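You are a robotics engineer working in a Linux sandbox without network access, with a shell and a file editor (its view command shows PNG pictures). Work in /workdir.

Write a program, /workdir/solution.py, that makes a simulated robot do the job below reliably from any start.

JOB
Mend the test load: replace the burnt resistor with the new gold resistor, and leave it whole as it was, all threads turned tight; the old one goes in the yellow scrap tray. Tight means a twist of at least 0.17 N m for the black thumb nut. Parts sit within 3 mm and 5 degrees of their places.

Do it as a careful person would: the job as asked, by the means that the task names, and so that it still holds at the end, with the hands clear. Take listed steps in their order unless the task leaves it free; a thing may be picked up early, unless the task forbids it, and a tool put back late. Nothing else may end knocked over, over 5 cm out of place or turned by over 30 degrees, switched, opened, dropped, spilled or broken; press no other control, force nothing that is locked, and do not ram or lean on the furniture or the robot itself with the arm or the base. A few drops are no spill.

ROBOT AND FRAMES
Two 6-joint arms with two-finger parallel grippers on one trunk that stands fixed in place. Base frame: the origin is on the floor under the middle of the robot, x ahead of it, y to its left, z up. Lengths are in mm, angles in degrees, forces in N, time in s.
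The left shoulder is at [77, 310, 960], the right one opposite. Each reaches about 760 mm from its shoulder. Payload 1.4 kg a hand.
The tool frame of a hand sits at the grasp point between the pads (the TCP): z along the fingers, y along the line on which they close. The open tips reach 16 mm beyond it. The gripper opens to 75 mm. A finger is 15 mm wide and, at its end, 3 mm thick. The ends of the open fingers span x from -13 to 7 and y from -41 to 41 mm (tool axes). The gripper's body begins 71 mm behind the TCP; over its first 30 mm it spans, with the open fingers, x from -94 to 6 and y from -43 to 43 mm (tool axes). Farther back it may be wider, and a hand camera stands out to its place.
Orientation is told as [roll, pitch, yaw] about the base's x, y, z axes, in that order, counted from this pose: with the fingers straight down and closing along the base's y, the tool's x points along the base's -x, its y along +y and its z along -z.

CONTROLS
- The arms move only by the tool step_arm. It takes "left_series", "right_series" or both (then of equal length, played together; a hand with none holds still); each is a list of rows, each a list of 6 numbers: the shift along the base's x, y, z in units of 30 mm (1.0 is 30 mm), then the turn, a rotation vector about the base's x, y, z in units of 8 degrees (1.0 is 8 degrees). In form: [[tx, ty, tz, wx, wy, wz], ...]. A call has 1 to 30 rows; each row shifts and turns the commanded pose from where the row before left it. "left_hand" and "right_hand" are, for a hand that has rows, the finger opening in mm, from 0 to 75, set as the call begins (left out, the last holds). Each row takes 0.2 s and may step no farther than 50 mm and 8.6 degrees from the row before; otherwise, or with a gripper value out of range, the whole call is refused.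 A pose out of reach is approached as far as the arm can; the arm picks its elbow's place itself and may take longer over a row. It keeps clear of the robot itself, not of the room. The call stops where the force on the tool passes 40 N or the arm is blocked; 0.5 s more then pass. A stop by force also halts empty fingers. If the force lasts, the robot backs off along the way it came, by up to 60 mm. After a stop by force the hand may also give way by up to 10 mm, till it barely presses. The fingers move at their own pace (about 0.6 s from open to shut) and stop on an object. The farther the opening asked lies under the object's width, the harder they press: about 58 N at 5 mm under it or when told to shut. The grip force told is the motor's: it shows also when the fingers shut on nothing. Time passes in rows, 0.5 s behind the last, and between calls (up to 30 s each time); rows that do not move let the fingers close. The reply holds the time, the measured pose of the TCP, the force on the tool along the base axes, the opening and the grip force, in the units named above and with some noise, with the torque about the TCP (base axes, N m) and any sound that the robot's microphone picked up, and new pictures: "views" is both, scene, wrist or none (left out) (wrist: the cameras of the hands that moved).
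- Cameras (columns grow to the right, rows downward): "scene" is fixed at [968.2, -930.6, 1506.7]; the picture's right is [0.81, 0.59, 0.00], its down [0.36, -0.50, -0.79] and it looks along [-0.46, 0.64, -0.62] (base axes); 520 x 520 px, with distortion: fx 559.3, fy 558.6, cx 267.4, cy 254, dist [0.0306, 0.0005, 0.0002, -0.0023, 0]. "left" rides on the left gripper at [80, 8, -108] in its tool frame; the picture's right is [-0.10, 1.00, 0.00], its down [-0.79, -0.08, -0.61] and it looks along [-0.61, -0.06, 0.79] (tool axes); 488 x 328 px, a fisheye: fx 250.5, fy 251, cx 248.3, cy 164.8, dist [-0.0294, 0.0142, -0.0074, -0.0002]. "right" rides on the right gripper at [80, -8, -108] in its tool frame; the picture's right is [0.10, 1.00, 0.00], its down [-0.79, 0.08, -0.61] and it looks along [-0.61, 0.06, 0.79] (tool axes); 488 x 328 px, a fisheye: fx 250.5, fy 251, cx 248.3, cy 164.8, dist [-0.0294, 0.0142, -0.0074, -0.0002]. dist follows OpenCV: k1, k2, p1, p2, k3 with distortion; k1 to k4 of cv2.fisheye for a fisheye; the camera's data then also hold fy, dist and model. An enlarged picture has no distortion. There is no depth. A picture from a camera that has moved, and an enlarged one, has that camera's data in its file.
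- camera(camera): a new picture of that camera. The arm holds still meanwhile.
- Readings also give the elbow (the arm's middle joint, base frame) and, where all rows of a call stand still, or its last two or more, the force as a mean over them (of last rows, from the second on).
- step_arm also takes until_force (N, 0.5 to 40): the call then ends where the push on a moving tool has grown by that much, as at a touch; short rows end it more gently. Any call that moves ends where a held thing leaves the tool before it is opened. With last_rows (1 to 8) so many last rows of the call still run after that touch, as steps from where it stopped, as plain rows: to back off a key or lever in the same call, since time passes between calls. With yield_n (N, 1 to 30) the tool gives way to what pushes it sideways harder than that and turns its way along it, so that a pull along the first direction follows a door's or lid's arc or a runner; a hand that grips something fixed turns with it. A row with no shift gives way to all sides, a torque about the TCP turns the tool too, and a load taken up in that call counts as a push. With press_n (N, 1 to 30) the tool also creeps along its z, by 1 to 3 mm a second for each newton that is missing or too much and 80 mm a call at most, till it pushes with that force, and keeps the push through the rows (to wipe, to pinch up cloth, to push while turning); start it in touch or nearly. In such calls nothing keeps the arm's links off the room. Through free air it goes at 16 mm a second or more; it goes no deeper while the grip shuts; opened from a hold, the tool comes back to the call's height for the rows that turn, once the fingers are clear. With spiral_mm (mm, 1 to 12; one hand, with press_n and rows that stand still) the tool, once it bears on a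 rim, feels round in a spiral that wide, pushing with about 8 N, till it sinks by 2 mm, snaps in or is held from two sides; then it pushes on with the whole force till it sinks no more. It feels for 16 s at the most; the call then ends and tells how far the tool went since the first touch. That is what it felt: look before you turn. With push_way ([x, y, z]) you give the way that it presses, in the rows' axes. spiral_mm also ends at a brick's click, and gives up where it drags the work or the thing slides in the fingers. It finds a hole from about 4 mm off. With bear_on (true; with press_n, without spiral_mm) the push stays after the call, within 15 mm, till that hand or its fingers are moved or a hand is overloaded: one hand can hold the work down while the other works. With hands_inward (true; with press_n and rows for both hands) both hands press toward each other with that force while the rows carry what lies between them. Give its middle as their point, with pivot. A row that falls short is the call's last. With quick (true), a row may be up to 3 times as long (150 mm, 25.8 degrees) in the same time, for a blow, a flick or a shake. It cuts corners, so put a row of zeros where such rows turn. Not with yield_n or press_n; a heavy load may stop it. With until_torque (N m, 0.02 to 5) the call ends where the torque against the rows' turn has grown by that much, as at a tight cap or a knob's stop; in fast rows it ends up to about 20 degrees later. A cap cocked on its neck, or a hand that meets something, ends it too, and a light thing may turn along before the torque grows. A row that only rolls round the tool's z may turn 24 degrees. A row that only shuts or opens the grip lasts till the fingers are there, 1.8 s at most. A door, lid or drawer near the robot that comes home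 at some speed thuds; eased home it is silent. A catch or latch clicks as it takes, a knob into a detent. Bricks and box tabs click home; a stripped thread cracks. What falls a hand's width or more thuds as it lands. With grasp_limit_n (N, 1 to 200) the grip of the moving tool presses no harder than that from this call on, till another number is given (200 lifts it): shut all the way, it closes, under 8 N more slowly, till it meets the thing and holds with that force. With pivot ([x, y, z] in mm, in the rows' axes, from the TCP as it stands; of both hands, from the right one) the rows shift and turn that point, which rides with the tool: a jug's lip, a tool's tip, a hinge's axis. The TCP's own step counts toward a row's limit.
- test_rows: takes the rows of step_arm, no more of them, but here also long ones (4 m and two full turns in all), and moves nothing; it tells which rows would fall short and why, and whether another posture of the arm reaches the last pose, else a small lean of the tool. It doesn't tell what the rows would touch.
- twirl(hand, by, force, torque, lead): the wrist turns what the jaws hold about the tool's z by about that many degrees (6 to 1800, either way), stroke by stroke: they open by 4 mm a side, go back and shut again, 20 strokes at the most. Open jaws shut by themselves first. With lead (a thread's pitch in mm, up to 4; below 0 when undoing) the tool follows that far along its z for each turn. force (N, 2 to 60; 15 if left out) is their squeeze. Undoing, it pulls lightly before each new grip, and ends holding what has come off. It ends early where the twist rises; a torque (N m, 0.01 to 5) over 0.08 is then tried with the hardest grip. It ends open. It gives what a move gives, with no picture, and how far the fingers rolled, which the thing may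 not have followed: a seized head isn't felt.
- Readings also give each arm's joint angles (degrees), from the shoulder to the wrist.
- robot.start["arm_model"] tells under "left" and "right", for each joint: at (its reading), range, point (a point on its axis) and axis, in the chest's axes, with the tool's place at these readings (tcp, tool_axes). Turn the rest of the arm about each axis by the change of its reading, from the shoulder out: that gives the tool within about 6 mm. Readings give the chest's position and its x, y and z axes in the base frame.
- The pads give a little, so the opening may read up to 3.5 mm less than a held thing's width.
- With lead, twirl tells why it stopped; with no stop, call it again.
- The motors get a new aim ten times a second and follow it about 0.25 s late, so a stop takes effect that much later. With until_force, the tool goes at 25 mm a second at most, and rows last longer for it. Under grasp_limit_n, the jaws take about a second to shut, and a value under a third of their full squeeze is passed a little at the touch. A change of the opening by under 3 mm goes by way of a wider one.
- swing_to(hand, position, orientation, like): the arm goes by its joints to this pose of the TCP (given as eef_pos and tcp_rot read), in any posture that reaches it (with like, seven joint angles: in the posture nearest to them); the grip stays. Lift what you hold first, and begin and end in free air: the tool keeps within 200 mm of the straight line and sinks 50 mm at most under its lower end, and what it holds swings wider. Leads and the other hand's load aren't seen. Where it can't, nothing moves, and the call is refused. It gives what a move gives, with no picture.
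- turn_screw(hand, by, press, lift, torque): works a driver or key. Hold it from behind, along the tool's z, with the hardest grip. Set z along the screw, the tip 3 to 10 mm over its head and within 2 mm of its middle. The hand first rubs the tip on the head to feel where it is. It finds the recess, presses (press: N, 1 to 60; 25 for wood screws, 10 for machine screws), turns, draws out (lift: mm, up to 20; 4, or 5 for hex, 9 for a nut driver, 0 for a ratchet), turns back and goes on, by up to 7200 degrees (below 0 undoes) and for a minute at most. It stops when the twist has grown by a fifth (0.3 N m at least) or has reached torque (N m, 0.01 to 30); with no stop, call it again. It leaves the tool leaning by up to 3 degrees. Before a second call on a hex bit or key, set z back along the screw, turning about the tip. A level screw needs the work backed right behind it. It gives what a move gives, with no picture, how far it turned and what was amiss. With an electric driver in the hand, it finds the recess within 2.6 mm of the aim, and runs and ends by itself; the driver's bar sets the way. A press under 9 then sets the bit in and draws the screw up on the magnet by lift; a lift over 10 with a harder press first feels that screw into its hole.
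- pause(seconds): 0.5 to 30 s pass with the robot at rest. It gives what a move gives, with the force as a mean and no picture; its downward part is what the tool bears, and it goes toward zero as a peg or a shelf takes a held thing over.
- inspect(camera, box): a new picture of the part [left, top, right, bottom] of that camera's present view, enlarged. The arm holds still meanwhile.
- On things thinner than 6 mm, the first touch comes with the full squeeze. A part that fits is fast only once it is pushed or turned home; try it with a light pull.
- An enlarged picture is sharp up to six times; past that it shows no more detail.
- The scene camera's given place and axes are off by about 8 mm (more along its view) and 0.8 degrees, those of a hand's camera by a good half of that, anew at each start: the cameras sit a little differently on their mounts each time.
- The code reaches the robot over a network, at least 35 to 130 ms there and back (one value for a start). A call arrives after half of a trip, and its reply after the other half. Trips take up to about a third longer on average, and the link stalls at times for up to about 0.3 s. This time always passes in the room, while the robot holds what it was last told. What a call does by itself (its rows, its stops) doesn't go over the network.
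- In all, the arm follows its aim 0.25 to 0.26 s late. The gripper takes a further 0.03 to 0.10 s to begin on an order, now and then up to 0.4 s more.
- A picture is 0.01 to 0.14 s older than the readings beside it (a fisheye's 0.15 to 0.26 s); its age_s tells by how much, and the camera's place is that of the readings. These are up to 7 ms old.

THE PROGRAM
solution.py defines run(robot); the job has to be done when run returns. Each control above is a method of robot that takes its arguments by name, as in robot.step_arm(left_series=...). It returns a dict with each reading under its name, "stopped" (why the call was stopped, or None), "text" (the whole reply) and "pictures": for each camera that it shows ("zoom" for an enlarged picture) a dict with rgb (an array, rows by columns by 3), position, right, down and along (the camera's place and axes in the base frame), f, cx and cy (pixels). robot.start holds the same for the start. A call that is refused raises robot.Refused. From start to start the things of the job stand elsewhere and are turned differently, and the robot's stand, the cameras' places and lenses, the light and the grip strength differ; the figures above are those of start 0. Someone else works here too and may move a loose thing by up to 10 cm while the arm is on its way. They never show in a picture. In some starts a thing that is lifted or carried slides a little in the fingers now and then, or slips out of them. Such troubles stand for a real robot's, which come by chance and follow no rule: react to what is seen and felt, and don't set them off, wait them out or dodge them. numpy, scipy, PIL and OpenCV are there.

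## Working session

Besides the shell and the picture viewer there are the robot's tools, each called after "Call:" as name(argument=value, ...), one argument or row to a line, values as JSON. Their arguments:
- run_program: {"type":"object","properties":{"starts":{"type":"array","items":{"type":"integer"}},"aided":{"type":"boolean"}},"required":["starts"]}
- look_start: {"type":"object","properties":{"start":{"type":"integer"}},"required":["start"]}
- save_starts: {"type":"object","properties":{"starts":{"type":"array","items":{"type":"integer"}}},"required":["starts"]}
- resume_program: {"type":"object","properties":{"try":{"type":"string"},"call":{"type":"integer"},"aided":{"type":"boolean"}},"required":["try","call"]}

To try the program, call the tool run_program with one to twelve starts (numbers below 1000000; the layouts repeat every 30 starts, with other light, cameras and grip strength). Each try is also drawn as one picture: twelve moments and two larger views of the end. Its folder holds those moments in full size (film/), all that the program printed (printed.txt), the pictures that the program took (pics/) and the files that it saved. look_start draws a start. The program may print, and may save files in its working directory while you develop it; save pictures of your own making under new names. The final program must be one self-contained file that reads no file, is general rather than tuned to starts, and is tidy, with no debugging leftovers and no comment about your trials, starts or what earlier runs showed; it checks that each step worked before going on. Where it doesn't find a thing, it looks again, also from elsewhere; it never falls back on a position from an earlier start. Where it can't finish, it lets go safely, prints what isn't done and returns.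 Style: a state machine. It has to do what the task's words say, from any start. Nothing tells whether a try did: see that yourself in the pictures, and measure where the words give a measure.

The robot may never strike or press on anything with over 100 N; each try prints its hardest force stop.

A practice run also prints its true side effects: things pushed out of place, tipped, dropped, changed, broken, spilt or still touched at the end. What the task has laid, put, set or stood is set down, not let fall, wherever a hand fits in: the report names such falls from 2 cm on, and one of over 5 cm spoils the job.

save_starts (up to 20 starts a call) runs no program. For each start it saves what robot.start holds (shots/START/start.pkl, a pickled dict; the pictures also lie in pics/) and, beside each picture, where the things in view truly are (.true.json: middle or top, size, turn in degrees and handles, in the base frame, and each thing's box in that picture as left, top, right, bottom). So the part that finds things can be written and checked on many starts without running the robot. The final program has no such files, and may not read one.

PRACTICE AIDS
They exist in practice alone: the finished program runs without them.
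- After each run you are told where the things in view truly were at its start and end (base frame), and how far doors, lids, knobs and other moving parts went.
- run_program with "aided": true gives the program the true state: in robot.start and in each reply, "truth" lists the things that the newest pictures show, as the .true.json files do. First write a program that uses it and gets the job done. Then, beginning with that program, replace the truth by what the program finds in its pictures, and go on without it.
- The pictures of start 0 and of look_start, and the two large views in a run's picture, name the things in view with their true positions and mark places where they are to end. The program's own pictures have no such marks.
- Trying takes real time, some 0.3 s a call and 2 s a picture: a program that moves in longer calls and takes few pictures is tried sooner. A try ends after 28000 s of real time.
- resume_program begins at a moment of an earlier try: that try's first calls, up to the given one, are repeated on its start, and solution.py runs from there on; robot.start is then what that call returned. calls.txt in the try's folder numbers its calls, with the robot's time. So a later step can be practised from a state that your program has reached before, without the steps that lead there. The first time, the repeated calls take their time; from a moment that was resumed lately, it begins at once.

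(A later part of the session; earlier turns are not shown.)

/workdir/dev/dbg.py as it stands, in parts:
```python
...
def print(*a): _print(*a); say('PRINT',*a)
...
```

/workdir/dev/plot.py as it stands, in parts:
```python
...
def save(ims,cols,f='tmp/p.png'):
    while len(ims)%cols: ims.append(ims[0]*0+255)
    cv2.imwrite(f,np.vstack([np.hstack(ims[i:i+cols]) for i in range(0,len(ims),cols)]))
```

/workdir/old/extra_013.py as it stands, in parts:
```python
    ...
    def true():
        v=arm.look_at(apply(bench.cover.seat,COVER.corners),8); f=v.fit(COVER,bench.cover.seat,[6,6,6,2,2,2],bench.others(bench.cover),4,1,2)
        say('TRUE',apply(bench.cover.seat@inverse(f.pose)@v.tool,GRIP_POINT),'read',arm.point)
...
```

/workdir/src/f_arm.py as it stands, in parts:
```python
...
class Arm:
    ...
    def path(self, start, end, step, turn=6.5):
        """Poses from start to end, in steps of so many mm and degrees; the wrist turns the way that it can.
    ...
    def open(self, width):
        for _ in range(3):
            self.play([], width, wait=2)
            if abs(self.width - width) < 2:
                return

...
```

```bash
cd /workdir && cat src/g_bench.py
```

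```text
# ------------------------------------------------------------------ the things on the bench

def is_red(r, g, b):
    return (r > 1.7 * g) & (r > 1.7 * b) & (r > 50)


def is_gold(r, g, b):
    return (r > 1.7 * b) & (g > 1.45 * b) & (g > .55 * r) & (r > 50)


def is_teal(r, g, b):
    return (g > 1.3 * r) & (b > 1.3 * r)


def is_dark(r, g, b):
    """Black or sooty brown."""
    return (r < 105) & ((g < 48) | (b < .82 * r) & (b > .42 * r) & (g > .6 * r))


def patches(mask):
    """The rows and columns of each connected patch of a mask, the largest first."""
    count, labels = cv2.connectedComponents(mask.astype(np.uint8))
    return [np.argwhere(labels == 1 + index) for index in np.argsort(-np.bincount(labels.ravel())[1:])[:30]]


def outline_of(points, shape):
    """Middle and size of the least rectangle round level points, and the heading that lays a shape along it."""
    middle, size, angle = cv2.minAreaRect(points[:, :2].astype(np.float32))
    extent = np.ptp(shape.corners, axis=0)
    return np.array(middle), np.sort(size), wrap(angle + 90 * ((size[0] > size[1]) != (extent[0] > extent[1])), 180)


def misfit(shape, a, b):
    """How far, at most, a shape's corners lie apart in two poses: sideways and in height."""
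    shifts = apply(a, shape.corners) - apply(b, shape.corners)
    return np.hypot(*shifts[:, :2].T).max(), np.abs(shifts[:, 2]).max()


def faces(view, place):
    """Whether the top of a thing in this pose faces the camera."""
    return unit(view.eye - place[:3, 3]) @ place[:3, 2] > .3


def print_on(view, place):
    """The print on a resistor's top: by what share each spot is lighter than those before and behind it."""
    grid = np.stack(np.meshgrid(np.arange(-22, 22.1, .5), np.arange(-5, 5.1, .5), [20.5]), -1)[:, :, 0]
    shade = cv2.GaussianBlur(np.abs(view.colours(apply(place, grid))[..., :2].sum(2)) + 1, (0, 0), 1.6)
    return shade / cv2.GaussianBlur(shade, (61, 1), 10) - 1 + 1e-6


def relief_on(view, place):
    """How much the shade varies from the hole to the rim of a nut's top. That is plain; the underside has a boss."""
    rings = np.array([np.c_[circle(0, 0, radius, 48), np.full(48, 15)] for radius in np.arange(5.2, 10.3, .25)])
    shade = cv2.GaussianBlur(view.colours(apply(place, rings))[..., :3].sum(2) + 15, (0, 0), 1)
    return np.median(np.ptp(shade, axis=0) / shade.mean(0))


# yaw and roll: how the fingers lie to the part; tips: their height over its underside;
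# shift: how far from its middle they take it; skew: by how much it turns as they shut on it
Grip = namedtuple("Grip", "yaw width opening tips cost shift skew roll", defaults=[0, 0, 0, 0])
# hold: the part's pose in the tool frame; place: in the work frame; retreat: the shift that takes the fingers off it
Way = namedtuple("Way", "cost grip hold place retreat", defaults=[None, None])
Goal = namedtuple("Goal", "cost pose")


class Part:
    """A loose thing.

    supports: what a fit of it must have where it is expected, and where it is sought.
    contrast: how strong its edges must be where it is sought; less is asked after a search in vain.
    aside: about where it is to be set down for a while. entry: how far it rises from its seat before it is free.
    """

    def __init__(self, name, shape, colour, supports, grips=(), aside=None, entry=0.0, seat=None):
        self.name, self.shape, self.colour, self.grips = name, shape, colour, grips
        self.support, self.sure = supports
        self.contrast = .18 if colour is is_dark else .55 if shape is RESISTOR else 0.0
        self.aside, self.entry, self.seat, self.seated = aside, entry, seat, seat is not None
        self.size = np.sort(np.ptp(shape.corners, axis=0)[:2])
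        self.small = self.size[1] < 100
        self.middle = shape.solids[-1].corners.mean(0)
        self.outline = BLOCK if shape is RESISTOR else shape
        self.place, self.hold, self.lost = seat, None, seat is None
        self.looks, self.tried_holds, self.tried_places = [], [], []
        self.rise = 0.0    # of a nut: how far up its thread the strokes have taken it

    @property
    def slack(self):
        """A hold that has been taken is never quite the one planned, and so has some slack."""
        return 0 if self.hold is None else 4

    def turned(self, place, roll, yaw=0.0):
        """A pose after a roll about the part's x axis and a turn about its own upright."""
        return place @ about(self.middle, [roll, 0, 0]) @ flat(0, 0, 0, yaw)

    def alike(self, place):
        """The poses in which the part has the same outline as in this one."""
        rolls = (0, 180) if self.shape is NUT else (0, 90, -90, 180) if self.small else (0,)
        return [self.turned(place, roll, yaw) for roll, yaw in product(rolls, (0, 180))]

    def neighbours(self, place):
        """Other poses that a part may have if its colour suggests this one."""
        if self.shape is NUT:
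            return [pose(apply(place, self.middle), rot([0, 0, yaw]) @ rot([roll, 0, 0])) @ pose(-self.middle)
                    for roll, yaw in product((35, 90), range(0, 360, 45))]
        if self.small:
            return [self.turned(place, roll) for roll in range(0, 91, 18)]
        rolled = [self.levelled(place), *(place @ about(self.middle, [0, roll, 0]) for roll in (0, -18, 18))]
        return [each @ pose([0, shift, 0]) for each, shift in product(rolled, (0, -13, 13, -26, 26))]

    def tipping(self, place):
        """The rotation vector that lays the part, from this pose, on its nearest face."""
        axes = np.vstack([place[:3, :3].T, -place[:3, :3].T]) if self.small else [place[:3, 2]]
        if self.shape is NUT:
            axes = [axes[2], axes[5], unit(UP - place[2, 2] * place[:3, 2] + 1e-9 * place[:3, 0])]
        up = max(axes, key=lambda axis: axis[2])
        return np.cross(up, UP) * np.degrees(1 / np.sinc(np.arccos(min(up[2], 1)) / np.pi))

    def levelled(self, place):
        return about(apply(place, self.middle), self.tipping(place)) @ place

    def bottom(self, place):
        return apply(place, self.shape.corners)[:, 2].min()

    def grip_frame(self, place, grip):
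        """The frame of a grip: the fingers close along its y axis, and its z is upright or along an edge that nearly is."""
        frame = place @ pose(self.middle, rot([grip.roll, 0, 0])) @ flat(0, 0, 0, grip.yaw) @ pose([grip.shift, 0, 0])
        swivel = np.degrees(np.arctan2(frame[2, 0], frame[2, 2]))
        swivel -= wrap(swivel, 90) * (abs(wrap(swivel, 90)) < 20)
        return frame @ pose(rotation=rot([0, swivel, 0]) @ rot([0, 0, grip.skew]))

    def samples(self, low, high):
        """Points, relative to the part's middle, whose gaps to it lie in a range; of a large part, level with its plate."""
        shape = self.shape if self.small or self.shape is SINK else Shape(self.shape.solids[:1])
        border = high * np.array([1, 1, self.small])
        points = np.random.default_rng(0).uniform(shape.corners.min(0) - border, shape.corners.max(0) + border, (4000, 3))
        gaps = shape.gaps(points)
        return points[(gaps > low) & (gaps < high)][:150] - self.middle

    def likely_poses(self, votes, corner, step):
        """The few poses that have the most votes of a grid within the part and the fewest round it, with their scores."""
        random, count = np.random.default_rng(0), 400
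        body, shell = self.samples(-20, 0), self.samples(1.5, 5 if self.small else 12)

        def gathered(points, middles, turns):
            cells = (middles[:, None] + points @ turns.as_matrix().transpose(0, 2, 1) - corner) / step
            return map_coordinates(votes, cells.transpose(2, 0, 1), order=1, mode="nearest").mean(1)

        def score(*poses):
            return gathered(body, *poses) - gathered(shell, *poses) / 2

        chances = np.exp(10 * uniform_filter(votes, 4)).ravel()
        cells = np.unravel_index(random.choice(votes.size, count, p=chances / chances.sum()), votes.shape)
        middles, slant = corner + step * np.transpose(cells), 180 if self.small else 15
        turns = Rotation.from_euler("xyz", random.normal(0, [slant, slant, 180], (count, 3)), degrees=True)
        scores = score(middles, turns)
        for spread in np.geomspace(1, .04, 70):
            trial = (middles + random.normal(0, spread * self.size[0] / 4, (count, 3)),
                     Rotation.from_rotvec(random.normal(0, spread * 20 / self.size[1], (count, 3))) * turns)
            gains = score(*trial) - scores
            better = gains > 0
            middles[better], turns[better], scores = trial[0][better], trial[1][better], scores + better * gains
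        found = []
        for index in np.argsort(-scores)[:count // 2]:
            place = pose(middles[index], turns[index].as_matrix()) @ pose(-self.middle)
            inside = apply(place, body + self.middle)
            if all(self.shape.gaps(apply(inverse(other), inside)).max() > self.size[1] / 12 + 2 for _, other in found):
                found.append((scores[index], place))
            if len(found) == 4:
                break
        return found


MAP_STEP = 2.0
MAP = np.stack(np.meshgrid(np.arange(-200, 201, MAP_STEP), np.arange(-360, 601, MAP_STEP), indexing="ij"), -1)
OFF_BOARD = (np.abs(MAP - [-10, 0]) - [85, 235]).max(2)
LOOKOUTS = ((-30, 150), (-30, -100), (-90, 20), (0, 300), (70, 60), (50, -200), (-90, 250), (-90, -200), (0, 440))
VIEWPOINTS = ((-50, 12), (0, 30), (50, 12))    # the hand's turn and lean when it examines a spot
RIGHT_BOUND = -215    # the hand looks from no farther right, as a tall card stands beside the board
CLUE_LEVEL, TABLE_GREY = 28.0, 72
LEANS = (22, 15, 29, 8, 36, 40, 43, 46, 0, -12, -24, -34)
TIPS = [(roll, 0) for roll in (0, -16, 16, -28, 28, -36, 36)] + [(0, -28), (0, 28)]


class Bench:
    """Knows where the things are, looks for them and plans the hand's way among them."""

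    def __init__(self, arm):
        self.arm, self.case, self.balance = arm, case_shape(()), np.ones(3)
        self.sound, self.label = [flat(0, y, SOCKET_FLOOR) for y in SOCKET_YS], 0.0
        round_about = [Grip(90, 24, 44, 3.5), Grip(90, 24, 33, 6, 20), Grip(0, 15, 28, 6, 20, roll=90)]
        round_about += [Grip(0, 15, 36, 6, 50, 0, skew, 90) for skew in (-25, 25)]
        by_handle = [Grip(yaw, 56, 72, 7.5) for yaw in (0, 180)] + [Grip(yaw, 13, 32, 7.5, 20) for yaw in (-90, 90)]
        by_fins = [Grip(yaw, 36, 54, 3.5) for yaw in (-90, 90)]
        by_fins += [Grip(yaw, 36, 48, 8, 20, shift) for yaw, shift in product((-90, 90), (0, -30, 30))]
        by_sides = [Grip(0, 18, 32, 10.5)]
        by_sides += [Grip(0, 18, 28, *cramped, shift) for cramped, shift in product(((9, 15), (13, 30)), (0, -16, 16))]
        by_sides += [Grip(0, 18, 42, 10.5, 2 * abs(skew), 0, skew) for skew in (-30, -20, 20, 30)]
        by_body = [grip._replace(yaw=yaw, roll=roll) for grip, yaw, roll in product(by_sides, (0, 180), (0, 90))]
        by_body += [Grip(yaw, 56, *size) for yaw, size in product((-90, 90), ((72, 4), (72, 9), (65, 8, 15), (65, 12, 35)))]
        self.nuts = [Part(f"{name} thumb nut", NUT, is_dark, (.4, .5), round_about, (0, 100), STUD_TOP - NUT_SEAT,
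                          flat(0, side * STUD_Y, NUT_SEAT)) for name, side in (("left", 1), ("right", -1))]
        self.cover = Part("cover", COVER, is_red, (.6, .75), by_handle, (0, 415), STUD_TOP - COVER_SEAT, flat(0, 0, COVER_SEAT))
        self.sink = Part("heat sink", SINK, is_dark, (.25, .4), by_fins, (0, 280), STUD_TOP - SINK_SEAT, flat(0, 0, SINK_SEAT))
        self.burnt = Part("burnt resistor", BURNT, is_dark, (.3, .4), by_body, (-20, 190), SOCKET_RIM - SOCKET_FLOOR)
        self.spare = Part("new resistor", RESISTOR, is_gold, (.4, .52), by_body, (-20, 190), SOCKET_RIM - SOCKET_FLOOR)
        self.tray = Part("scrap tray", TRAY_OUTLINE, is_gold, (.5, .55))
        self.parts = [*self.nuts, self.cover, self.sink, self.burnt, self.spare, self.tray]

    def where(self, part):
        return part.place if part.hold is None else self.arm.tool @ part.hold

    def others(self, part=None):
        """The shapes and poses of the case and of all known things but this one."""
        return [(self.case, np.eye(4))] + [(TRAY if other is self.tray else other.shape, self.where(other))
                                           for other in self.parts if other is not part and other.place is not None]

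    def gaps(self, points, part):
        """How far points are from the table, the robot's stand and all things but one part."""
        things = [(STAND, flat(*self.arm.foot[:2], 0, heading(self.arm.calibration.origin))),
                  (BOARD, np.eye(4)), (BRACKETS, np.eye(4)), *self.others(part)]
        return np.min([points[:, 2], *(shape.gaps(apply(inverse(place), points)) for shape, place in things)], 0)

    # ---- seeing

    def fit_case(self, search):
        """A view of the cover, or of the case while that is open, its fit, and its pose in the work frame."""
        if self.cover.seated:
            shape, place, others = COVER, self.cover.seat, self.others(self.cover)
        elif self.cover.hold is None and (self.cover.lost or is_in_case(self.cover.place[:3, 3], 45)):
            raise Setback("the cover may hide the case")
        else:
            shape, place, others = self.case, np.eye(4), self.others()[1:]
        for reach in (search, search + 12):
            view = self.arm.look_at(apply(place, shape.corners), reach + 4)
            fit = view.fit(shape, place, [6, 6, 6, 2, 2, 2], others, reach, reach / 4, 1.5 + reach / 8)
            if fit.support > .6 and fit.count > 70:
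                return view, fit, place
        raise Setback("the case does not show where it should be")

    def sight_case(self, search=4.0):
        """Corrects the calibration by a look at the case. Returns the view."""
        view, fit, place = self.fit_case(search)
        self.arm.calibration.learn(view, fit, place)
        return view

    def height_over_case(self):
        """The height of the fingers in the case's own frame, even if that is off the board."""
        view, fit, place = self.fit_case(6)
        return apply(place @ inverse(fit.pose) @ view.tool, GRIP_POINT)[2]

    def sight_stud(self, nut):
        """Sets a nut's seat by its stud, which has play in the cover's hole."""
        view = self.sight_case(8)
        fit = view.fit(STUD, nut.seat, [2, 2, .05, .05, .05, .05], [(nut.shape, self.where(nut))], 2.5)
        if fit.support > .4:
            nut.seat = flat(*fit.pose[:2, 3], NUT_SEAT)

    def agreed(self, part, shape, views, guess, search, prior):
        """The pose on which a shape's fits to some pictures agree, and each of those pictures with its own fit.

        One picture tells little of depth and slant. prior: how far guess may be off, in its three shifts and three turns.
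        """
        centred, (depth, slant) = guess @ pose(part.middle), (8, 7) if shape in (NUT, BURNT, BLOCK) else (3, 3)
        fits = [view.fit(shape, guess, [search, search, 8, 12, 12, 12], self.others(part), search,
< truncated lines 266-421 >
... for score, place in part.likely_poses(self.votes(part, views, grid), corner, step) if score > .45]
        if not guesses:
            return False
        guesses.append(part.levelled(guesses[0]))
        if part.seat is not None and length((guesses[0] - part.seat)[:3, 3]) < 30:
            guesses.append(part.seat)
        results, centre = [], guesses[0]
        for _ in range(3):
            results += [self.agreed(part, part.outline, views, guess, 4 if part.small else 8, [10, 10, 10, 20, 20, 20])
                        for guess in guesses]
            fit, looks = max(results, key=lambda result: result[0].support * self.convinces(part, result[0]) + result[0].support)
            if fit.support > part.sure + .15:
                break
            guesses, centre = part.neighbours(centre), fit.pose
        if fit.support < part.sure or not (self.convinces(part, fit) and self.stands_out(part, looks)):
            return False
        self.take(part, views[-1], fit.pose, looks)
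        middle = apply(part.place, part.middle)
        over = part.bottom(part.place) - BOARD_TOP * (BOARD.gaps(np.array([[*middle[:2], 4]]))[0] < 0)
        if part.small and length(part.tipping(part.place)) < .1 and abs(over) < 6.5 and not is_in_case(middle):
            part.place = raised(part.place, -over)
        return True

    def find(self, part, first=LOOKOUTS[0]):
        """Looks for a part afresh: where it last was or else at a first spot, and then all over the bench."""
        first, tried = np.array(first if part.place is None else part.place[:2, 3]), []
        part.lost, part.seated = True, False
        for lookout in [first, *sorted(LOOKOUTS, key=lambda spot: length(spot - first))]:
            self.look_down_on(lookout)
            spots = sorted(self.clues(part, self.overview()), key=lambda spot: length(spot - first))[:3]
            for spot in spots + [first] * (lookout is first and part.place is not None):
                if all(length(spot - other) > 25 for other in tried):
                    tried.append(spot)
                    if view := self.examine(part, spot):
                        return self.judge_seat(part, view)
        part.contrast *= .7
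        raise Setback(f"the {part.name} is not to be found")

    def locate(self, part):
        """Makes sure where a part lies, and whether it is in its seat."""
        if not part.lost:
            self.look_down_on(part.place[:2, 3], part.place[2, 3] + 90)
            with suppress(Setback):
                if is_in_case(part.place[:3, 3]):
                    view = self.sight_case(8)
                    if part is self.burnt and part.seated and self.is_sooty(view, part.seat):
                        return
            with suppress(Setback):
                return self.judge_seat(part, self.see(part, 8))
        self.find(part)

    def is_sooty(self, view, place):
        """Whether the top of a resistor at this place is much darker than those of the sound ones."""
        top = np.stack(np.meshgrid(np.linspace(-24, 24, 13), np.linspace(-6, 6, 5), [20]), -1)[:, :, 0]
        shades = [np.median(view.colours(apply(flat(0, y, SOCKET_FLOOR), top))[..., 1]) for y in SOCKET_YS]
        return np.median(view.colours(apply(place, top))[..., 1]) < .45 * max(shades)

    def judge_seat(self, part, view):
        """Notes whether a part just seen is in its seat; for a nut, whether it is on its stud and how high.

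        A nut that is known to be on its thread is not given up for a small doubt.
        """
        if part.seat is None:
            return
        middle = part.shape.corners.mean(0)
        ray, target = apply(part.place, middle) - view.eye, apply(part.seat, middle)
        if part.shape is NUT:
            offset = view.eye + ray * ((target - view.eye)[:2] @ ray[:2]) / (ray[:2] @ ray[:2]) - target
            leeway = 2 if part.seated else 1
            part.seated = length(offset[:2]) < 3.5 * leeway and -3.5 * leeway < offset[2] < THREAD_LENGTH + 4.5 * leeway
            place = raised(part.seat, offset[2])
        else:
            depth = np.clip(length(target - view.eye) - length(ray), -8, 2.5)
            sideways, upward = min(misfit(part.shape, pose(depth * unit(ray)) @ part.place, part.seat @ flat(0, 0, 0, turn))
                                   for turn in (0, 180))
            part.seated, place = max(sideways / 2.5, upward / 2) < (1 if part.small else 2), part.seat
        if part.seated:
            part.place = place

    def read_sockets(self):
        """Tells the burnt resistor from the sound ones by the ends that show beside the heat sink."""
        view = self.sight_case(8)
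        end = np.stack(np.meshgrid(np.linspace(-26, -21, 4), np.linspace(-5, 5, 5), [SINK_SEAT]), -1)[:, :, 0]
        golds = [np.mean(view.colours(end + [0, y, 0]) @ GOLD) for y in SOCKET_YS]
        sound = [y for y, gold in zip(SOCKET_YS, golds) if gold > .5 * max(golds)]
        if len(sound) != len(SOCKET_YS) - 1:
            raise Setback("the burnt resistor is not to be told from the others")
        self.case, self.sound = case_shape(sound), [flat(0, y, SOCKET_FLOOR) for y in sound]
        self.burnt.seat = self.burnt.place = self.spare.seat = flat(0, SOCKET_YS[np.argmin(golds)], SOCKET_FLOOR)
        self.burnt.seated, self.burnt.lost = True, False

    def read_label(self):
        """Notes how the labels of the sound resistors read."""
        view = self.sight_case(8)
        self.label = unit(sum(print_on(view, place) for place in self.sound))

    # ---- planning

    def free_ground(self, view, part):
        """For the board's top and for the table, where a part may reach: bare ground, and a little over the board's edge."""
        back = inverse(part.place)
        own = part.shape.hides(apply(back, view.eye), apply(back, map_at(4.0).reshape(-1, 3)), 10).reshape(OFF_BOARD.shape)
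        own &= part.hold is None
        colours, seen = self.ground(view, BOARD_TOP)
        teal = cv2.morphologyEx(is_teal(*colours).astype(np.uint8), cv2.MORPH_CLOSE, np.ones((5, 5))) > 0
        board = seen & np.where(OFF_BOARD < -6, teal | own, OFF_BOARD < 14)
        colours, seen = self.ground(view, 0.0)
        shades = np.log(np.stack([cv2.GaussianBlur(colour, (0, 0), 1) for colour in np.maximum(colours, 0)]) + 20)
        plain = (np.max([np.hypot(*np.gradient(shade)) for shade in shades], 0) < .07) & (np.ptp(shades, axis=0) < .25)
        table = seen & (plain | own) & (OFF_BOARD > 0) & (np.abs(MAP[..., 0] + 10) < 105) & (MAP[..., 1] > 0)
        return {BOARD_TOP: cv2.erode(board.astype(np.uint8), np.ones((5, 5))) > 0,
                0.0: cv2.erode(table.astype(np.uint8), np.ones((13, 13))) > 0}

    def attitudes(self, part, yaw):
        """The ways, each with its cost, in which a part may be set down with this heading.

        A small part is to come nearer to the way it goes in. It may be let go on an edge, so that it tips over onto
        a face. If that is a side, its top best faces away from the case, where the hand can roll it on.
        """
        if not part.small:
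            return [Goal(0, flat(0, 0, 0, yaw))]
        goals = []
        for face, (roll, pitch) in product((0, 90, -90, 180), TIPS):
            tip = abs(roll + pitch)
            if tip <= (32 if part.shape is not NUT else 16 if abs(face) == 90 else 36):
                place = part.turned(pose(rotation=rot([0, 0, yaw]) @ rot([0, pitch, 0])), face + roll)
                turned = abs(wrap(yaw - 180 * (face == 90))) * (part is self.spare or abs(face) == 90)
                goals.append(Goal(abs(face) + tip ** 2 / 50 + (turned / 10 + 20 * (turned > 60)) / (3 if tip else 1),
                                  pose(-np.r_[apply(place, part.middle)[:2], part.bottom(place)]) @ place))
        return goals

    def parking(self, part):
        """Free places where a part can be set down."""
        self.look_down_on((-45, min(part.aside[1] - 75, 240)), 190, square=True)
        free, goals = self.free_ground(self.overview(), part), []
        open_ground = (np.abs(MAP) > BRACKETS.corners.max(0)[:2]).any(2).astype(np.uint8)
        for other in self.parts:
            if other is not part and other.place is not None and not other.seated:
                cv2.fillConvexPoly(open_ground, footprint(apply(other.place, other.shape.corners)[:, :2] - MAP[0, 0]), 0)
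        to_be_turned = part is self.spare or tilt(part.place) > 45
        room = cv2.distanceTransform(open_ground, cv2.DIST_L2, 5) * MAP_STEP - 22 * to_be_turned
        for yaw, (level, bare) in product(range(0, 360, 20 if part.small else 90), free.items()):
            outline = footprint(apply(flat(0, 0, 0, yaw), part.shape.corners)[:, :2] + 55 * MAP_STEP)
            gaps = cv2.erode(room * bare, cv2.fillConvexPoly(np.zeros((111, 111), np.uint8), outline, 1), borderValue=0)
            fits = (gaps > 8) & ((OFF_BOARD < -18) | (level == 0))
            spots, attitudes = MAP[fits], self.attitudes(part, yaw)
            costs = np.hypot(*(spots - part.aside).T) / 10 + np.maximum(25 - gaps[fits], 0) / 2
            for _ in range(5):
                if len(spots):
                    spot = spots[np.argmin(costs)]
                    goals += [Goal(costs.min() + cost, pose([*spot, level]) @ place) for cost, place in attitudes]
                    apart = np.hypot(*(spots - spot).T) > 32
                    spots, costs = spots[apart], costs[apart]
        return goals

    def tray_places(self):
        """Where the burnt resistor can be laid in the tray: flat, or tipped so that the arm reaches farther."""
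        tray, goals = self.tray.place, []
        axis = rot([0, 0, self.arm.bearing(tray[:3, 3]) - heading(tray)])[:, 1]
        for x, y, yaw, tip in product((0, -18, 18), (0, -18, 18), range(0, 360, 15), (0, 10, 20)):
            place = pose([x, y, 0], rot(-tip * axis)) @ flat(0, 0, 0, yaw)
            corners = apply(place, BURNT.corners)
            if (np.abs(corners[:, :2]) < [50, 35]).all():
                goals.append(Goal(np.hypot(x, y) / 5 + tip, tray @ raised(place, TRAY_FLOOR - corners[:, 2].min())))
        return goals

    def is_in_tray(self, place):
        return (np.abs(apply(inverse(self.tray.place) @ place, self.burnt.middle) - [0, 0, 14]) < [50, 35, 14]).all()

    def clearance(self, tool, width, part=None, carried=None, lift=0.0):
        """The least gap between the hand, with what it carries, and all things but one part; the fingers count as lifted."""
        points = np.vstack([apply(raised(tool, lift), finger_probes(round(width))), apply(tool, WRIST.probes())])
        if carried is not None:
            points = np.vstack([points, apply(tool @ carried.hold, carried.shape.probes())])
        return self.gaps(points[points[:, 2] < max(100, points[:, 2].min() + 1)], part).min()

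    def strain(self, tool, slack=0.0):
        """How awkward a pose is for the hand, or several are; infinite if the wrist is not to bend so far."""
        yaw, lean, roll = hand_angles(tool)
        turn = np.abs(wrap(yaw - self.arm.bearing(tool[..., :3, 3])))
        possible = (lean > min(LEANS) - 2 - slack) & (lean < max(LEANS) + 2 + slack) & (np.abs(roll) < 30) & (turn < 135)
        return np.where(possible, (turn / 40) ** 2 + np.abs(lean - LEANS[0]) / 4 + 15 * (lean < 0) + np.abs(roll) / 3, np.inf)

    def allows(self, tool, grip, part, gap=2.5):
        """Whether the hand can come down to a pose with its fingers open, and keep a gap from other things."""
        slack = part.slack
        return (self.strain(tool, slack) < np.inf
                and all(self.arm.margin(raised(tool, height)) > -slack - height / 15 for height in (0, 45))
                and self.clearance(tool, grip.opening, part, lift=gap + .5 + slack) > gap)

    def ways_to_hold(self, part, leans=LEANS):
        """The holds that the hand can take on a part where it lies."""
        ways, places = [], [part.place]
        if part.shape is NUT:
            level = np.degrees(np.arctan2(-part.place[2, 0], part.place[2, 1]))
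            places = [part.turned(part.place, 0, level + spin) for spin in range(0, 360, 30)]
        for place, grip in product(places, part.grips):
            frame = part.grip_frame(place, grip)
            heights = apply(inverse(frame) @ place, part.shape.corners)[:, 2]
            tips = max(grip.tips - part.middle[2], heights.min() + 3.5)
            for tool in (frame @ hand_above(tips, 0, lean) for lean in leans):
                if self.allows(tool, grip, part, .5):
                    hold = inverse(tool) @ place
                    cramp = sum(cost for gap, cost in ((2.5, 50), (7, 6)) if not self.allows(tool, grip, part, gap))
                    failures = sum(length(difference(tool, tried)) < 9 for tried in part.tried_holds)
                    ways.append(Way(grip.cost + self.strain(tool) + cramp + 15 * failures, grip, hold, place,
                                    (heights.max() - tips + 6) * frame[:3, 2]))
        return ways

    def choose(self, part, ways, goals):
        """The easiest way to hold and the goal pose that go together; None for both if there are none.

        A goal that has been tried to no avail is not soon taken again.
        """
        if ways and goals:
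            extra, poses = map(np.array, zip(*goals))
            extra = extra + [30 * any(length(difference(place, tried)) < 50 for tried in part.tried_places) for place in poses]
            costs = np.array([way.cost + extra + self.strain(poses @ inverse(way.hold), part.slack) for way in ways])
            for way, goal in zip(*np.unravel_index(np.argsort(costs, None)[:6000], costs.shape)):
                if self.allows(poses[goal] @ inverse(ways[way].hold), ways[way].grip, part):
                    return ways[way], poses[goal]
        return None, None

    def travel(self, target, opening=None):
        """Moves to a pose, as low over the things in between as is safe."""
        arm = self.arm
        carried = next((part for part in self.parts if part.hold is not None), None)
        heights = [apply(tool, GRIP_POINT)[2] for tool in (arm.tool, target)]
        for level in np.arange(min(heights), 130, 12).tolist() + [130]:
            corners = [arm.above(tool, level - height) for tool, height in zip((arm.tool, target), heights)]
            if all(self.clearance(tool, max(arm.width, opening or 0), carried, carried) > 12
                   for tool in arm.path(*corners, 15, 15)):
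                break
        arm.go(*corners, target, opening=opening)


def is_in_case(point, border=0.0):
    return (np.abs(point[:2]) - border < [50, 92]).all()


def map_at(level):
    return np.dstack([MAP, np.full(MAP.shape[:2], level)])


def footprint(points):
    """The outline of points, in cells of the map."""
    return cv2.convexHull(np.round(points[:, ::-1] / MAP_STEP).astype(np.int32))


@cache
def finger_probes(width):
    return Shape(finger_solids(width)).probes(4)
```

```bash
cd /workdir && python3 - <<'E'
from PIL import Image
a=[Image.open('runs/027_start146/film/'+n) for n in ('00_0s.png','01_42s.png')]+[Image.open('runs/027_start153/film/'+sorted(__import__('os').listdir('runs/027_start153/film'))[0])]
w=sum(i.width for i in a); m=Image.new('RGB',(w,a[0].height))
x=0
for i in a: m.paste(i,(x,0)); x+=i.width
m.save('tmp/a.jpg',quality=90); print(m.size)
E
python3 - <<'E'
import pickle,glob,os,json
rows=[]
for d in sorted(glob.glob('/workdir/shots/*'),key=lambda s:int(os.path.basename(s))):
    n=int(os.path.basename(d)); s=pickle.load(open(d+'/start.pkl','rb'))
    leaf=None
    for f in glob.glob(d+'/pics/*.true.json'):
        t=json.load(open(f))
        t=t if isinstance(t,list) else t.get('things',t)
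        for o in t:
            if 'leaflet' in o.get('name',''): leaf=o
    if n<30: print(n,s['right_eef_pos'],s['right_tcp_rot'],s['right_elbow'],leaf and (leaf.get('middle'),leaf.get('size'),leaf.get('turn')))
E
```

```text
(1920, 400)
0 [249.0, -114.5, 1027.8] [0.0, -0.2, 0.3] [100.7, -268.6, 1220.6] None
1 [281.3, -179.1, 1028.2] [0.3, 0.1, 0.3] [99.3, -281.8, 1219.7] None
2 [251.3, -105.2, 1028.5] [0.3, 0.1, 0.3] [102.5, -264.7, 1220.1] None
3 [257.2, -94.1, 1028.2] [-0.4, -0.1, 0.6] [115.5, -256.0, 1219.0] None
4 [307.4, -301.0, 884.3] [-0.3, 0.0, 0.2] [119.1, -298.0, 1219.1] (None, [420.0, 193.0, 265.0], None)
5 [308.6, -299.5, 884.2] [0.2, -0.3, 0.3] [118.8, -297.0, 1221.3] (None, [420.0, 193.0, 265.0], None)
6 [308.0, -299.1, 884.2] [0.3, -0.2, 0.3] [115.9, -300.0, 1222.1] (None, [420.0, 193.0, 265.0], None)
7 [253.8, -105.3, 1028.0] [-0.1, -0.3, 0.3] [106.1, -265.5, 1219.4] None
8 [238.2, -464.7, 1034.9] [-0.7, -0.1, -0.4] [83.7, -310.7, 1224.0] (None, [420.0, 193.0, 265.0], None)
9 [281.5, -179.4, 1028.3] [0.4, 0.0, 0.2] [100.5, -281.2, 1225.6] None
10 [497.8, -299.7, 874.9] [-0.1, -0.1, -0.2] [286.8, -301.6, 1121.8] None
11 [248.1, -116.4, 1027.9] [-0.1, -0.2, 0.3] [98.6, -268.7, 1221.0] None
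12 [260.7, -80.3, 1027.7] [0.4, 0.0, 0.3] [119.0, -246.3, 1213.5] None
13 [259.8, -87.2, 1028.4] [0.0, -0.2, 0.2] [116.2, -252.0, 1216.2] (None, [420.0, 193.0, 265.0], None)
14 [497.0, -298.7, 886.1] [0.4, 0.1, 0.3] [287.1, -301.9, 1123.1] (None, [420.0, 193.0, 265.0], None)
15 [289.2, -169.1, 1028.0] [-0.2, -0.2, 0.3] [107.5, -276.5, 1219.8] (None, [420.0, 193.0, 265.0], None)
16 [308.8, -301.0, 884.2] [-0.3, -0.3, 0.3] [119.0, -300.7, 1221.7] (None, [420.0, 193.0, 265.0], None)
17 [303.5, -144.0, 1027.7] [0.1, -0.6, 0.1] [127.8, -264.5, 1219.2] None
18 [267.0, -81.6, 1027.4] [2.3, -2.3, 0.2] [114.1, -255.1, 1219.8] None
19 [252.1, -107.7, 1027.8] [0.0, -0.3, 0.3] [101.6, -263.1, 1221.3] None
20 [308.8, -300.9, 884.1] [-0.3, -0.4, 0.2] [117.5, -298.1, 1220.5] (None, [420.0, 193.0, 265.0], None)
21 [498.5, -300.1, 874.7] [0.1, -0.3, 0.3] [287.6, -297.7, 1121.0] None
22 [238.5, -464.7, 1034.8] [-0.6, -0.1, -0.3] [84.7, -316.5, 1222.4] (None, [420.0, 193.0, 265.0], None)
23 [252.5, -106.8, 1028.4] [0.0, -0.4, 0.2] [103.5, -264.5, 1221.7] None
24 [291.0, -164.4, 1028.4] [0.2, -0.2, 0.2] [112.9, -274.2, 1222.2] (None, [420.0, 193.0, 265.0], None)
25 [309.2, -300.9, 884.1] [-0.3, -0.4, 0.3] [119.1, -301.4, 1220.3] (None, [420.0, 193.0, 265.0], None)
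26 [390.0, -222.5, 884.2] [-0.3, -0.3, 0.2] [196.4, -270.4, 1195.7] (None, [420.0, 193.0, 265.0], None)
27 [260.0, -85.7, 1027.8] [0.0, -0.3, 0.2] [117.8, -250.1, 1215.9] (None, [420.0, 193.0, 265.0], None)
28 [308.6, -301.1, 884.2] [-0.2, -0.3, 0.3] [120.9, -300.3, 1222.6] (None, [420.0, 193.0, 265.0], None)
29 [498.4, -299.5, 885.0] [0.2, -0.3, 0.2] [291.4, -298.9, 1122.4] (None, [420.0, 193.0, 265.0], None)
```

View /workdir/tmp/a.jpg

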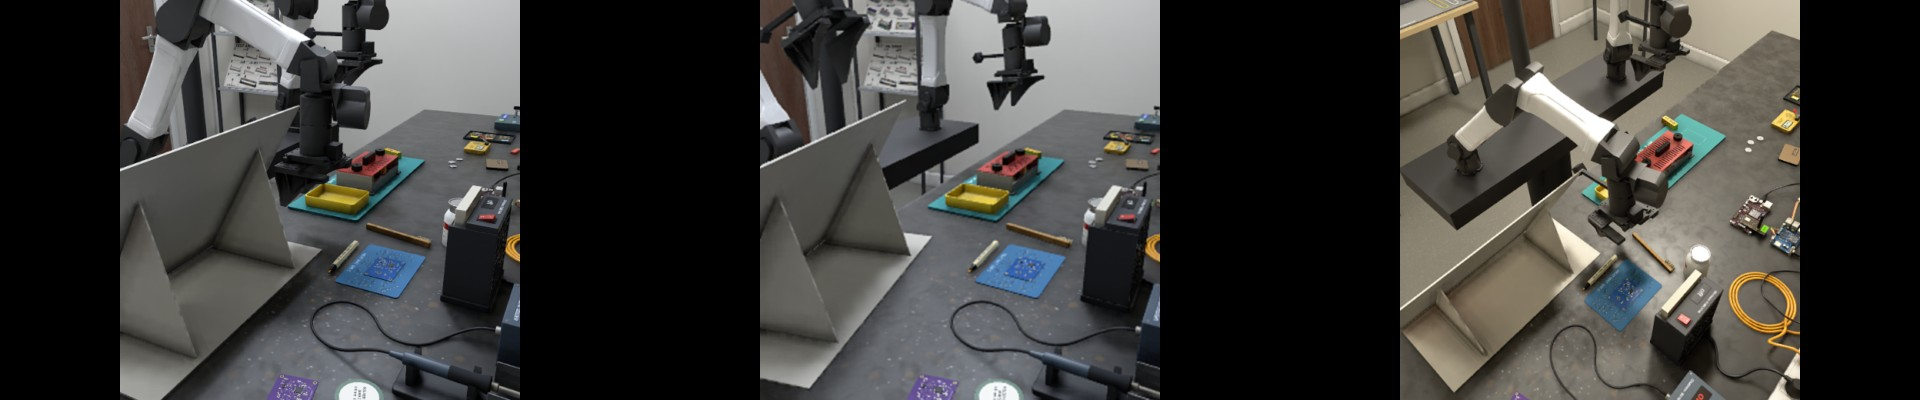

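```bash
cd /workdir && sed -n 255,425p src/g_bench.py
```

```text
        fit = view.fit(STUD, nut.seat, [2, 2, .05, .05, .05, .05], [(nut.shape, self.where(nut))], 2.5)
        if fit.support > .4:
            nut.seat = flat(*fit.pose[:2, 3], NUT_SEAT)

    def agreed(self, part, shape, views, guess, search, prior):
        """The pose on which a shape's fits to some pictures agree, and each of those pictures with its own fit.

        One picture tells little of depth and slant. prior: how far guess may be off, in its three shifts and three turns.
        """
        centred, (depth, slant) = guess @ pose(part.middle), (8, 7) if shape in (NUT, BURNT, BLOCK) else (3, 3)
        fits = [view.fit(shape, guess, [search, search, 8, 12, 12, 12], self.others(part), search,
                         0 if shape is NUT else search, 2.5) for view in views]
        changes = np.array([difference(centred, fit.pose @ pose(part.middle)) for fit in fits])
        rays = [unit(centred[:3, 3] - view.eye) for view in views]
        trust = np.array([inverse(np.kron(np.diag([3, slant ** 2]), np.eye(3))
                                  + np.kron(np.diag([depth ** 2, 4 - slant ** 2]), np.outer(ray, ray))) for ray in rays])
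        weights = supports = np.array([fit.support for fit in fits])
        for _ in range(6):
            step = np.linalg.solve(np.einsum("n,nij->ij", weights, trust) + np.diag(1 / np.square(prior)),
                                   np.einsum("n,nij,nj->i", weights, trust, changes))
            weights = supports / (1 + (np.einsum("ni,nij,nj->n", changes - step, trust, changes - step) / 25) ** 2)
        fit = Fit(moved(centred, step) @ pose(-part.middle), np.sort(weights)[-2:].mean(), sum(fit.count for fit in fits), None)
        return fit, [(view, each.pose) for view, each, weight in zip(views, fits, weights) if weight > .6 * part.support]

    def right_way_round(self, part, place, earlier):
        """Of the poses with one outline, the one that the part's looks speak for; else the nearest to an earlier one."""

        def merit(choice):
            turn = inverse(place) @ choice
            shown = [(view, own @ turn) for view, own in part.looks]
            if part is self.spare:
                return np.mean([self.likeness(*look) for look in shown if faces(*look)] or [.4])
            if part.shape is NUT:
                return sum(side * np.tanh(2 - 10 * relief_on(view, own)) for view, top in shown
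                           for side, own in ((1, top), (-1, part.turned(top, 180))) if faces(view, own))
            return 0.0

        part.looks = [(view, min(part.alike(own), key=lambda each: length(difference(each, place)))) for view, own in part.looks]
        return max(part.alike(place),
                   key=lambda choice: merit(choice) + choice[2, 2] / 10 - length(difference(earlier, choice)[3:]) / 5000)

    def likeness(self, view, place):
        """How much the top of this pose looks like a label, and like the known one."""
        prints = [print_on(view, place @ pose([x, y, 0])) for x, y in product((0, -1.5, 1.5), (0, -1, 1))]
        contrast = np.median(np.abs(prints[0]))
        return contrast + (contrast > .075) * (1 + max((unit(each) * self.label).sum() for each in prints) / 2)

    def see(self, part, search=5.0):
        """Measures a part's pose near the one that it is thought to have, unless it is out of sight. Returns the view."""
        guess = self.where(part)
        level = part.hold is None and length(part.tipping(guess)) < .1
        in_seat = part.seat is not None and length((guess - part.seat)[:3, 3]) < part.entry + 2
        for reach, slant in ((search, .7 if level else 3), (search + 10, 12)):
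            view = self.arm.look_at(apply(guess, part.shape.corners), reach + 6)
            if len(view.visible_edges(part.outline, guess, self.others(part))) < 25:
                return view
            if part.small and part.hold is None and not in_seat:
                fit, looks = self.agreed(part, part.outline, [view], guess, reach, [reach + 4, reach + 4, 1, 2, 2, 20])
            else:
                fit, looks = view.fit(part.shape, guess, [reach, reach, 2 + slant / 2, slant, slant, max(reach, slant)],
                                      self.others(part), reach, 0 if part.shape is NUT else reach), []
            if self.convinces(part, fit):
                self.take(part, view, fit.pose, looks)
                return view
        raise Setback(f"the {part.name} does not show where it should be")

    def convinces(self, part, fit):
        """Whether a fit is good, and not one of another thing that looks alike."""
        middle = apply(fit.pose, part.middle)
        return fit.support > part.support and fit.count > 20 and all(
            shape.gaps(apply(inverse(place), [middle]))[0] > 0
            for shape, place in self.look_alikes(part) if shape is not TRAY_OUTLINE)

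    def stands_out(self, part, looks):
        """Whether the best pictures show strong edges round a fit, unlike scratches on the table or a larger thing's corner."""
        contrasts = sorted(view.contrast(part.outline, own, self.others(part)) for view, own in looks)
        return min(contrasts[-2:], default=0) > part.contrast

    def take(self, part, view, place, looks):
        """Notes a part's fitted pose. One that lies nearly level is taken to lie level."""
        if looks:
            part.looks = [(seen, own) for seen, own in part.looks[-8:]
                          if np.hypot(*(apply(own, part.middle) - apply(place, part.middle))[:2]) < 8] + looks
            place = self.right_way_round(part, place, place if part.place is None else part.place)
            if part.outline is not part.shape:
                place = self.agreed(part, part.shape, [seen for seen, _ in looks], place, 3, [6, 6, 4, 6, 6, 10])[0].pose
        if part.hold is not None:
            part.hold, part.looks = inverse(view.tool) @ place, []
        elif length(part.tipping(place)) < (9 if part.small else 2):
            place = part.levelled(place)
        part.place, part.lost = place, False

    def look_down_on(self, point, height=160.0, square=False):
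        """Brings the camera over a point: facing away from the arm's foot, or square to the work frame."""
        point = np.r_[point[0], max(point[1], RIGHT_BOUND), height]
        yaw = 0.0 if square else self.arm.bearing(point)
        spot = point - 55 * rot([0, 0, yaw])[:, 0]
        empty = all(part.hold is None for part in self.parts)
        self.travel(self.arm.over(spot, yaw - self.arm.bearing(spot)), 0 if empty and square else None)

    def colours(self, view, grid):
        """Red, green and blue at a grid of points, balanced."""
        return np.moveaxis(view.colours(grid)[..., :3] * self.balance, -1, 0)

    def ground(self, view, level):
        """The bench as seen from straight above: its colours at a level, and where that level shows."""
        grid = map_at(level)
        return self.colours(view, grid), view.sees(grid.reshape(-1, 3)).reshape(grid.shape[:2])

    def overview(self):
        """The camera's whole picture. The grey of the table in it sets the balance of the colours."""
        view = self.arm.look()
        colours, seen = self.ground(view, 0.0)
        table = seen & (OFF_BOARD > 10) & (np.abs(MAP[..., 0]) < 135)
        if table.sum() > 500:
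            self.balance = self.balance * TABLE_GREY / np.maximum(np.median(colours[:, table], 1), 1)
        return view

    def look_alikes(self, part):
        """The shapes and poses of known things whose colour a part may be taken for."""
        things = [(other.shape, self.where(other)) for other in self.parts
                  if other is not part and not other.lost and other.colour is part.colour
                  and not (other is self.sink and self.cover.seated)]
        if part.colour is is_gold:
            things += [(RESISTOR, place) for place in self.sound]
        return things + [(COVER_HANDLE, self.cover.place)] * (part.colour is is_dark)

    def shows(self, part, view, grid):
        """Where on a grid of points a picture has the part's colour, and where nothing else accounts for that."""
        coloured = part.colour(*self.colours(view, grid))
        unexplained = coloured.copy()
        unexplained[coloured] = view.sees(view.on_plane(view.project(grid[coloured]), 0.0), self.look_alikes(part))
        return coloured, unexplained

    def clues(self, part, view):
        """The spots where a picture shows enough of the part's colour."""
        mask = (self.shows(part, view, map_at(CLUE_LEVEL))[1] & (np.abs(MAP[..., 0]) < 150)).astype(np.uint8)
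        if part.shape is not NUT:
            mask = cv2.morphologyEx(mask, cv2.MORPH_CLOSE, None)
        return [MAP[tuple(patch.T)].mean(0) for patch in patches(cv2.morphologyEx(mask, cv2.MORPH_OPEN, None))
                if len(patch) * MAP_STEP ** 2 > .2 * part.size.prod()]

    def votes(self, part, views, grid):
        """For each point of a grid, from -1 to 1, how far the pictures speak for the part being there."""
        points, others = grid.reshape(-1, 3), self.others(part)
        votes = np.zeros(len(points))
        for view in views:
            coloured, unexplained = self.shows(part, view, grid)
            votes += (unexplained + (coloured - 1.0)).ravel() * view.sees(points, others) / len(views)
        return np.where(self.gaps(points, part) < -1, -1, votes).reshape(grid.shape[:3])

    def examine(self, part, spot):
        """Looks at a spot from three sides, and notes the part's pose if it is there. Returns a view then."""
        arm, centre, reach, views = self.arm, np.r_[spot, CLUE_LEVEL], part.size[1] / 2 + 35, []
        for turn, lean in VIEWPOINTS:
            self.travel(arm.facing(np.maximum(centre, [-np.inf, RIGHT_BOUND, 0]), turn, lean), 75)
            if is_in_case(centre, 50):
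                with suppress(Setback):
                    self.sight_case(8)
            views.append(arm.look_at(centre[None], reach))
        return views[-1] if self.make_out(part, views, spot, reach) else None

    def make_out(self, part, views, spot, reach):
        """Seeks a part's pose in some pictures: roughly by its colour, and then by its edges."""
        corner, step = np.r_[spot - reach, -6], 3 if part.small else 4
        grid = np.stack(np.meshgrid(*map(np.arange, corner, np.r_[spot + reach, 100], [step] * 3), indexing="ij"), -1)
        guesses = [place for score, place in part.likely_poses(self.votes(part, views, grid), corner, step) if score > .45]
        if not guesses:
            return False
        guesses.append(part.levelled(guesses[0]))
        if part.seat is not None and length((guesses[0] - part.seat)[:3, 3]) < 30:
```

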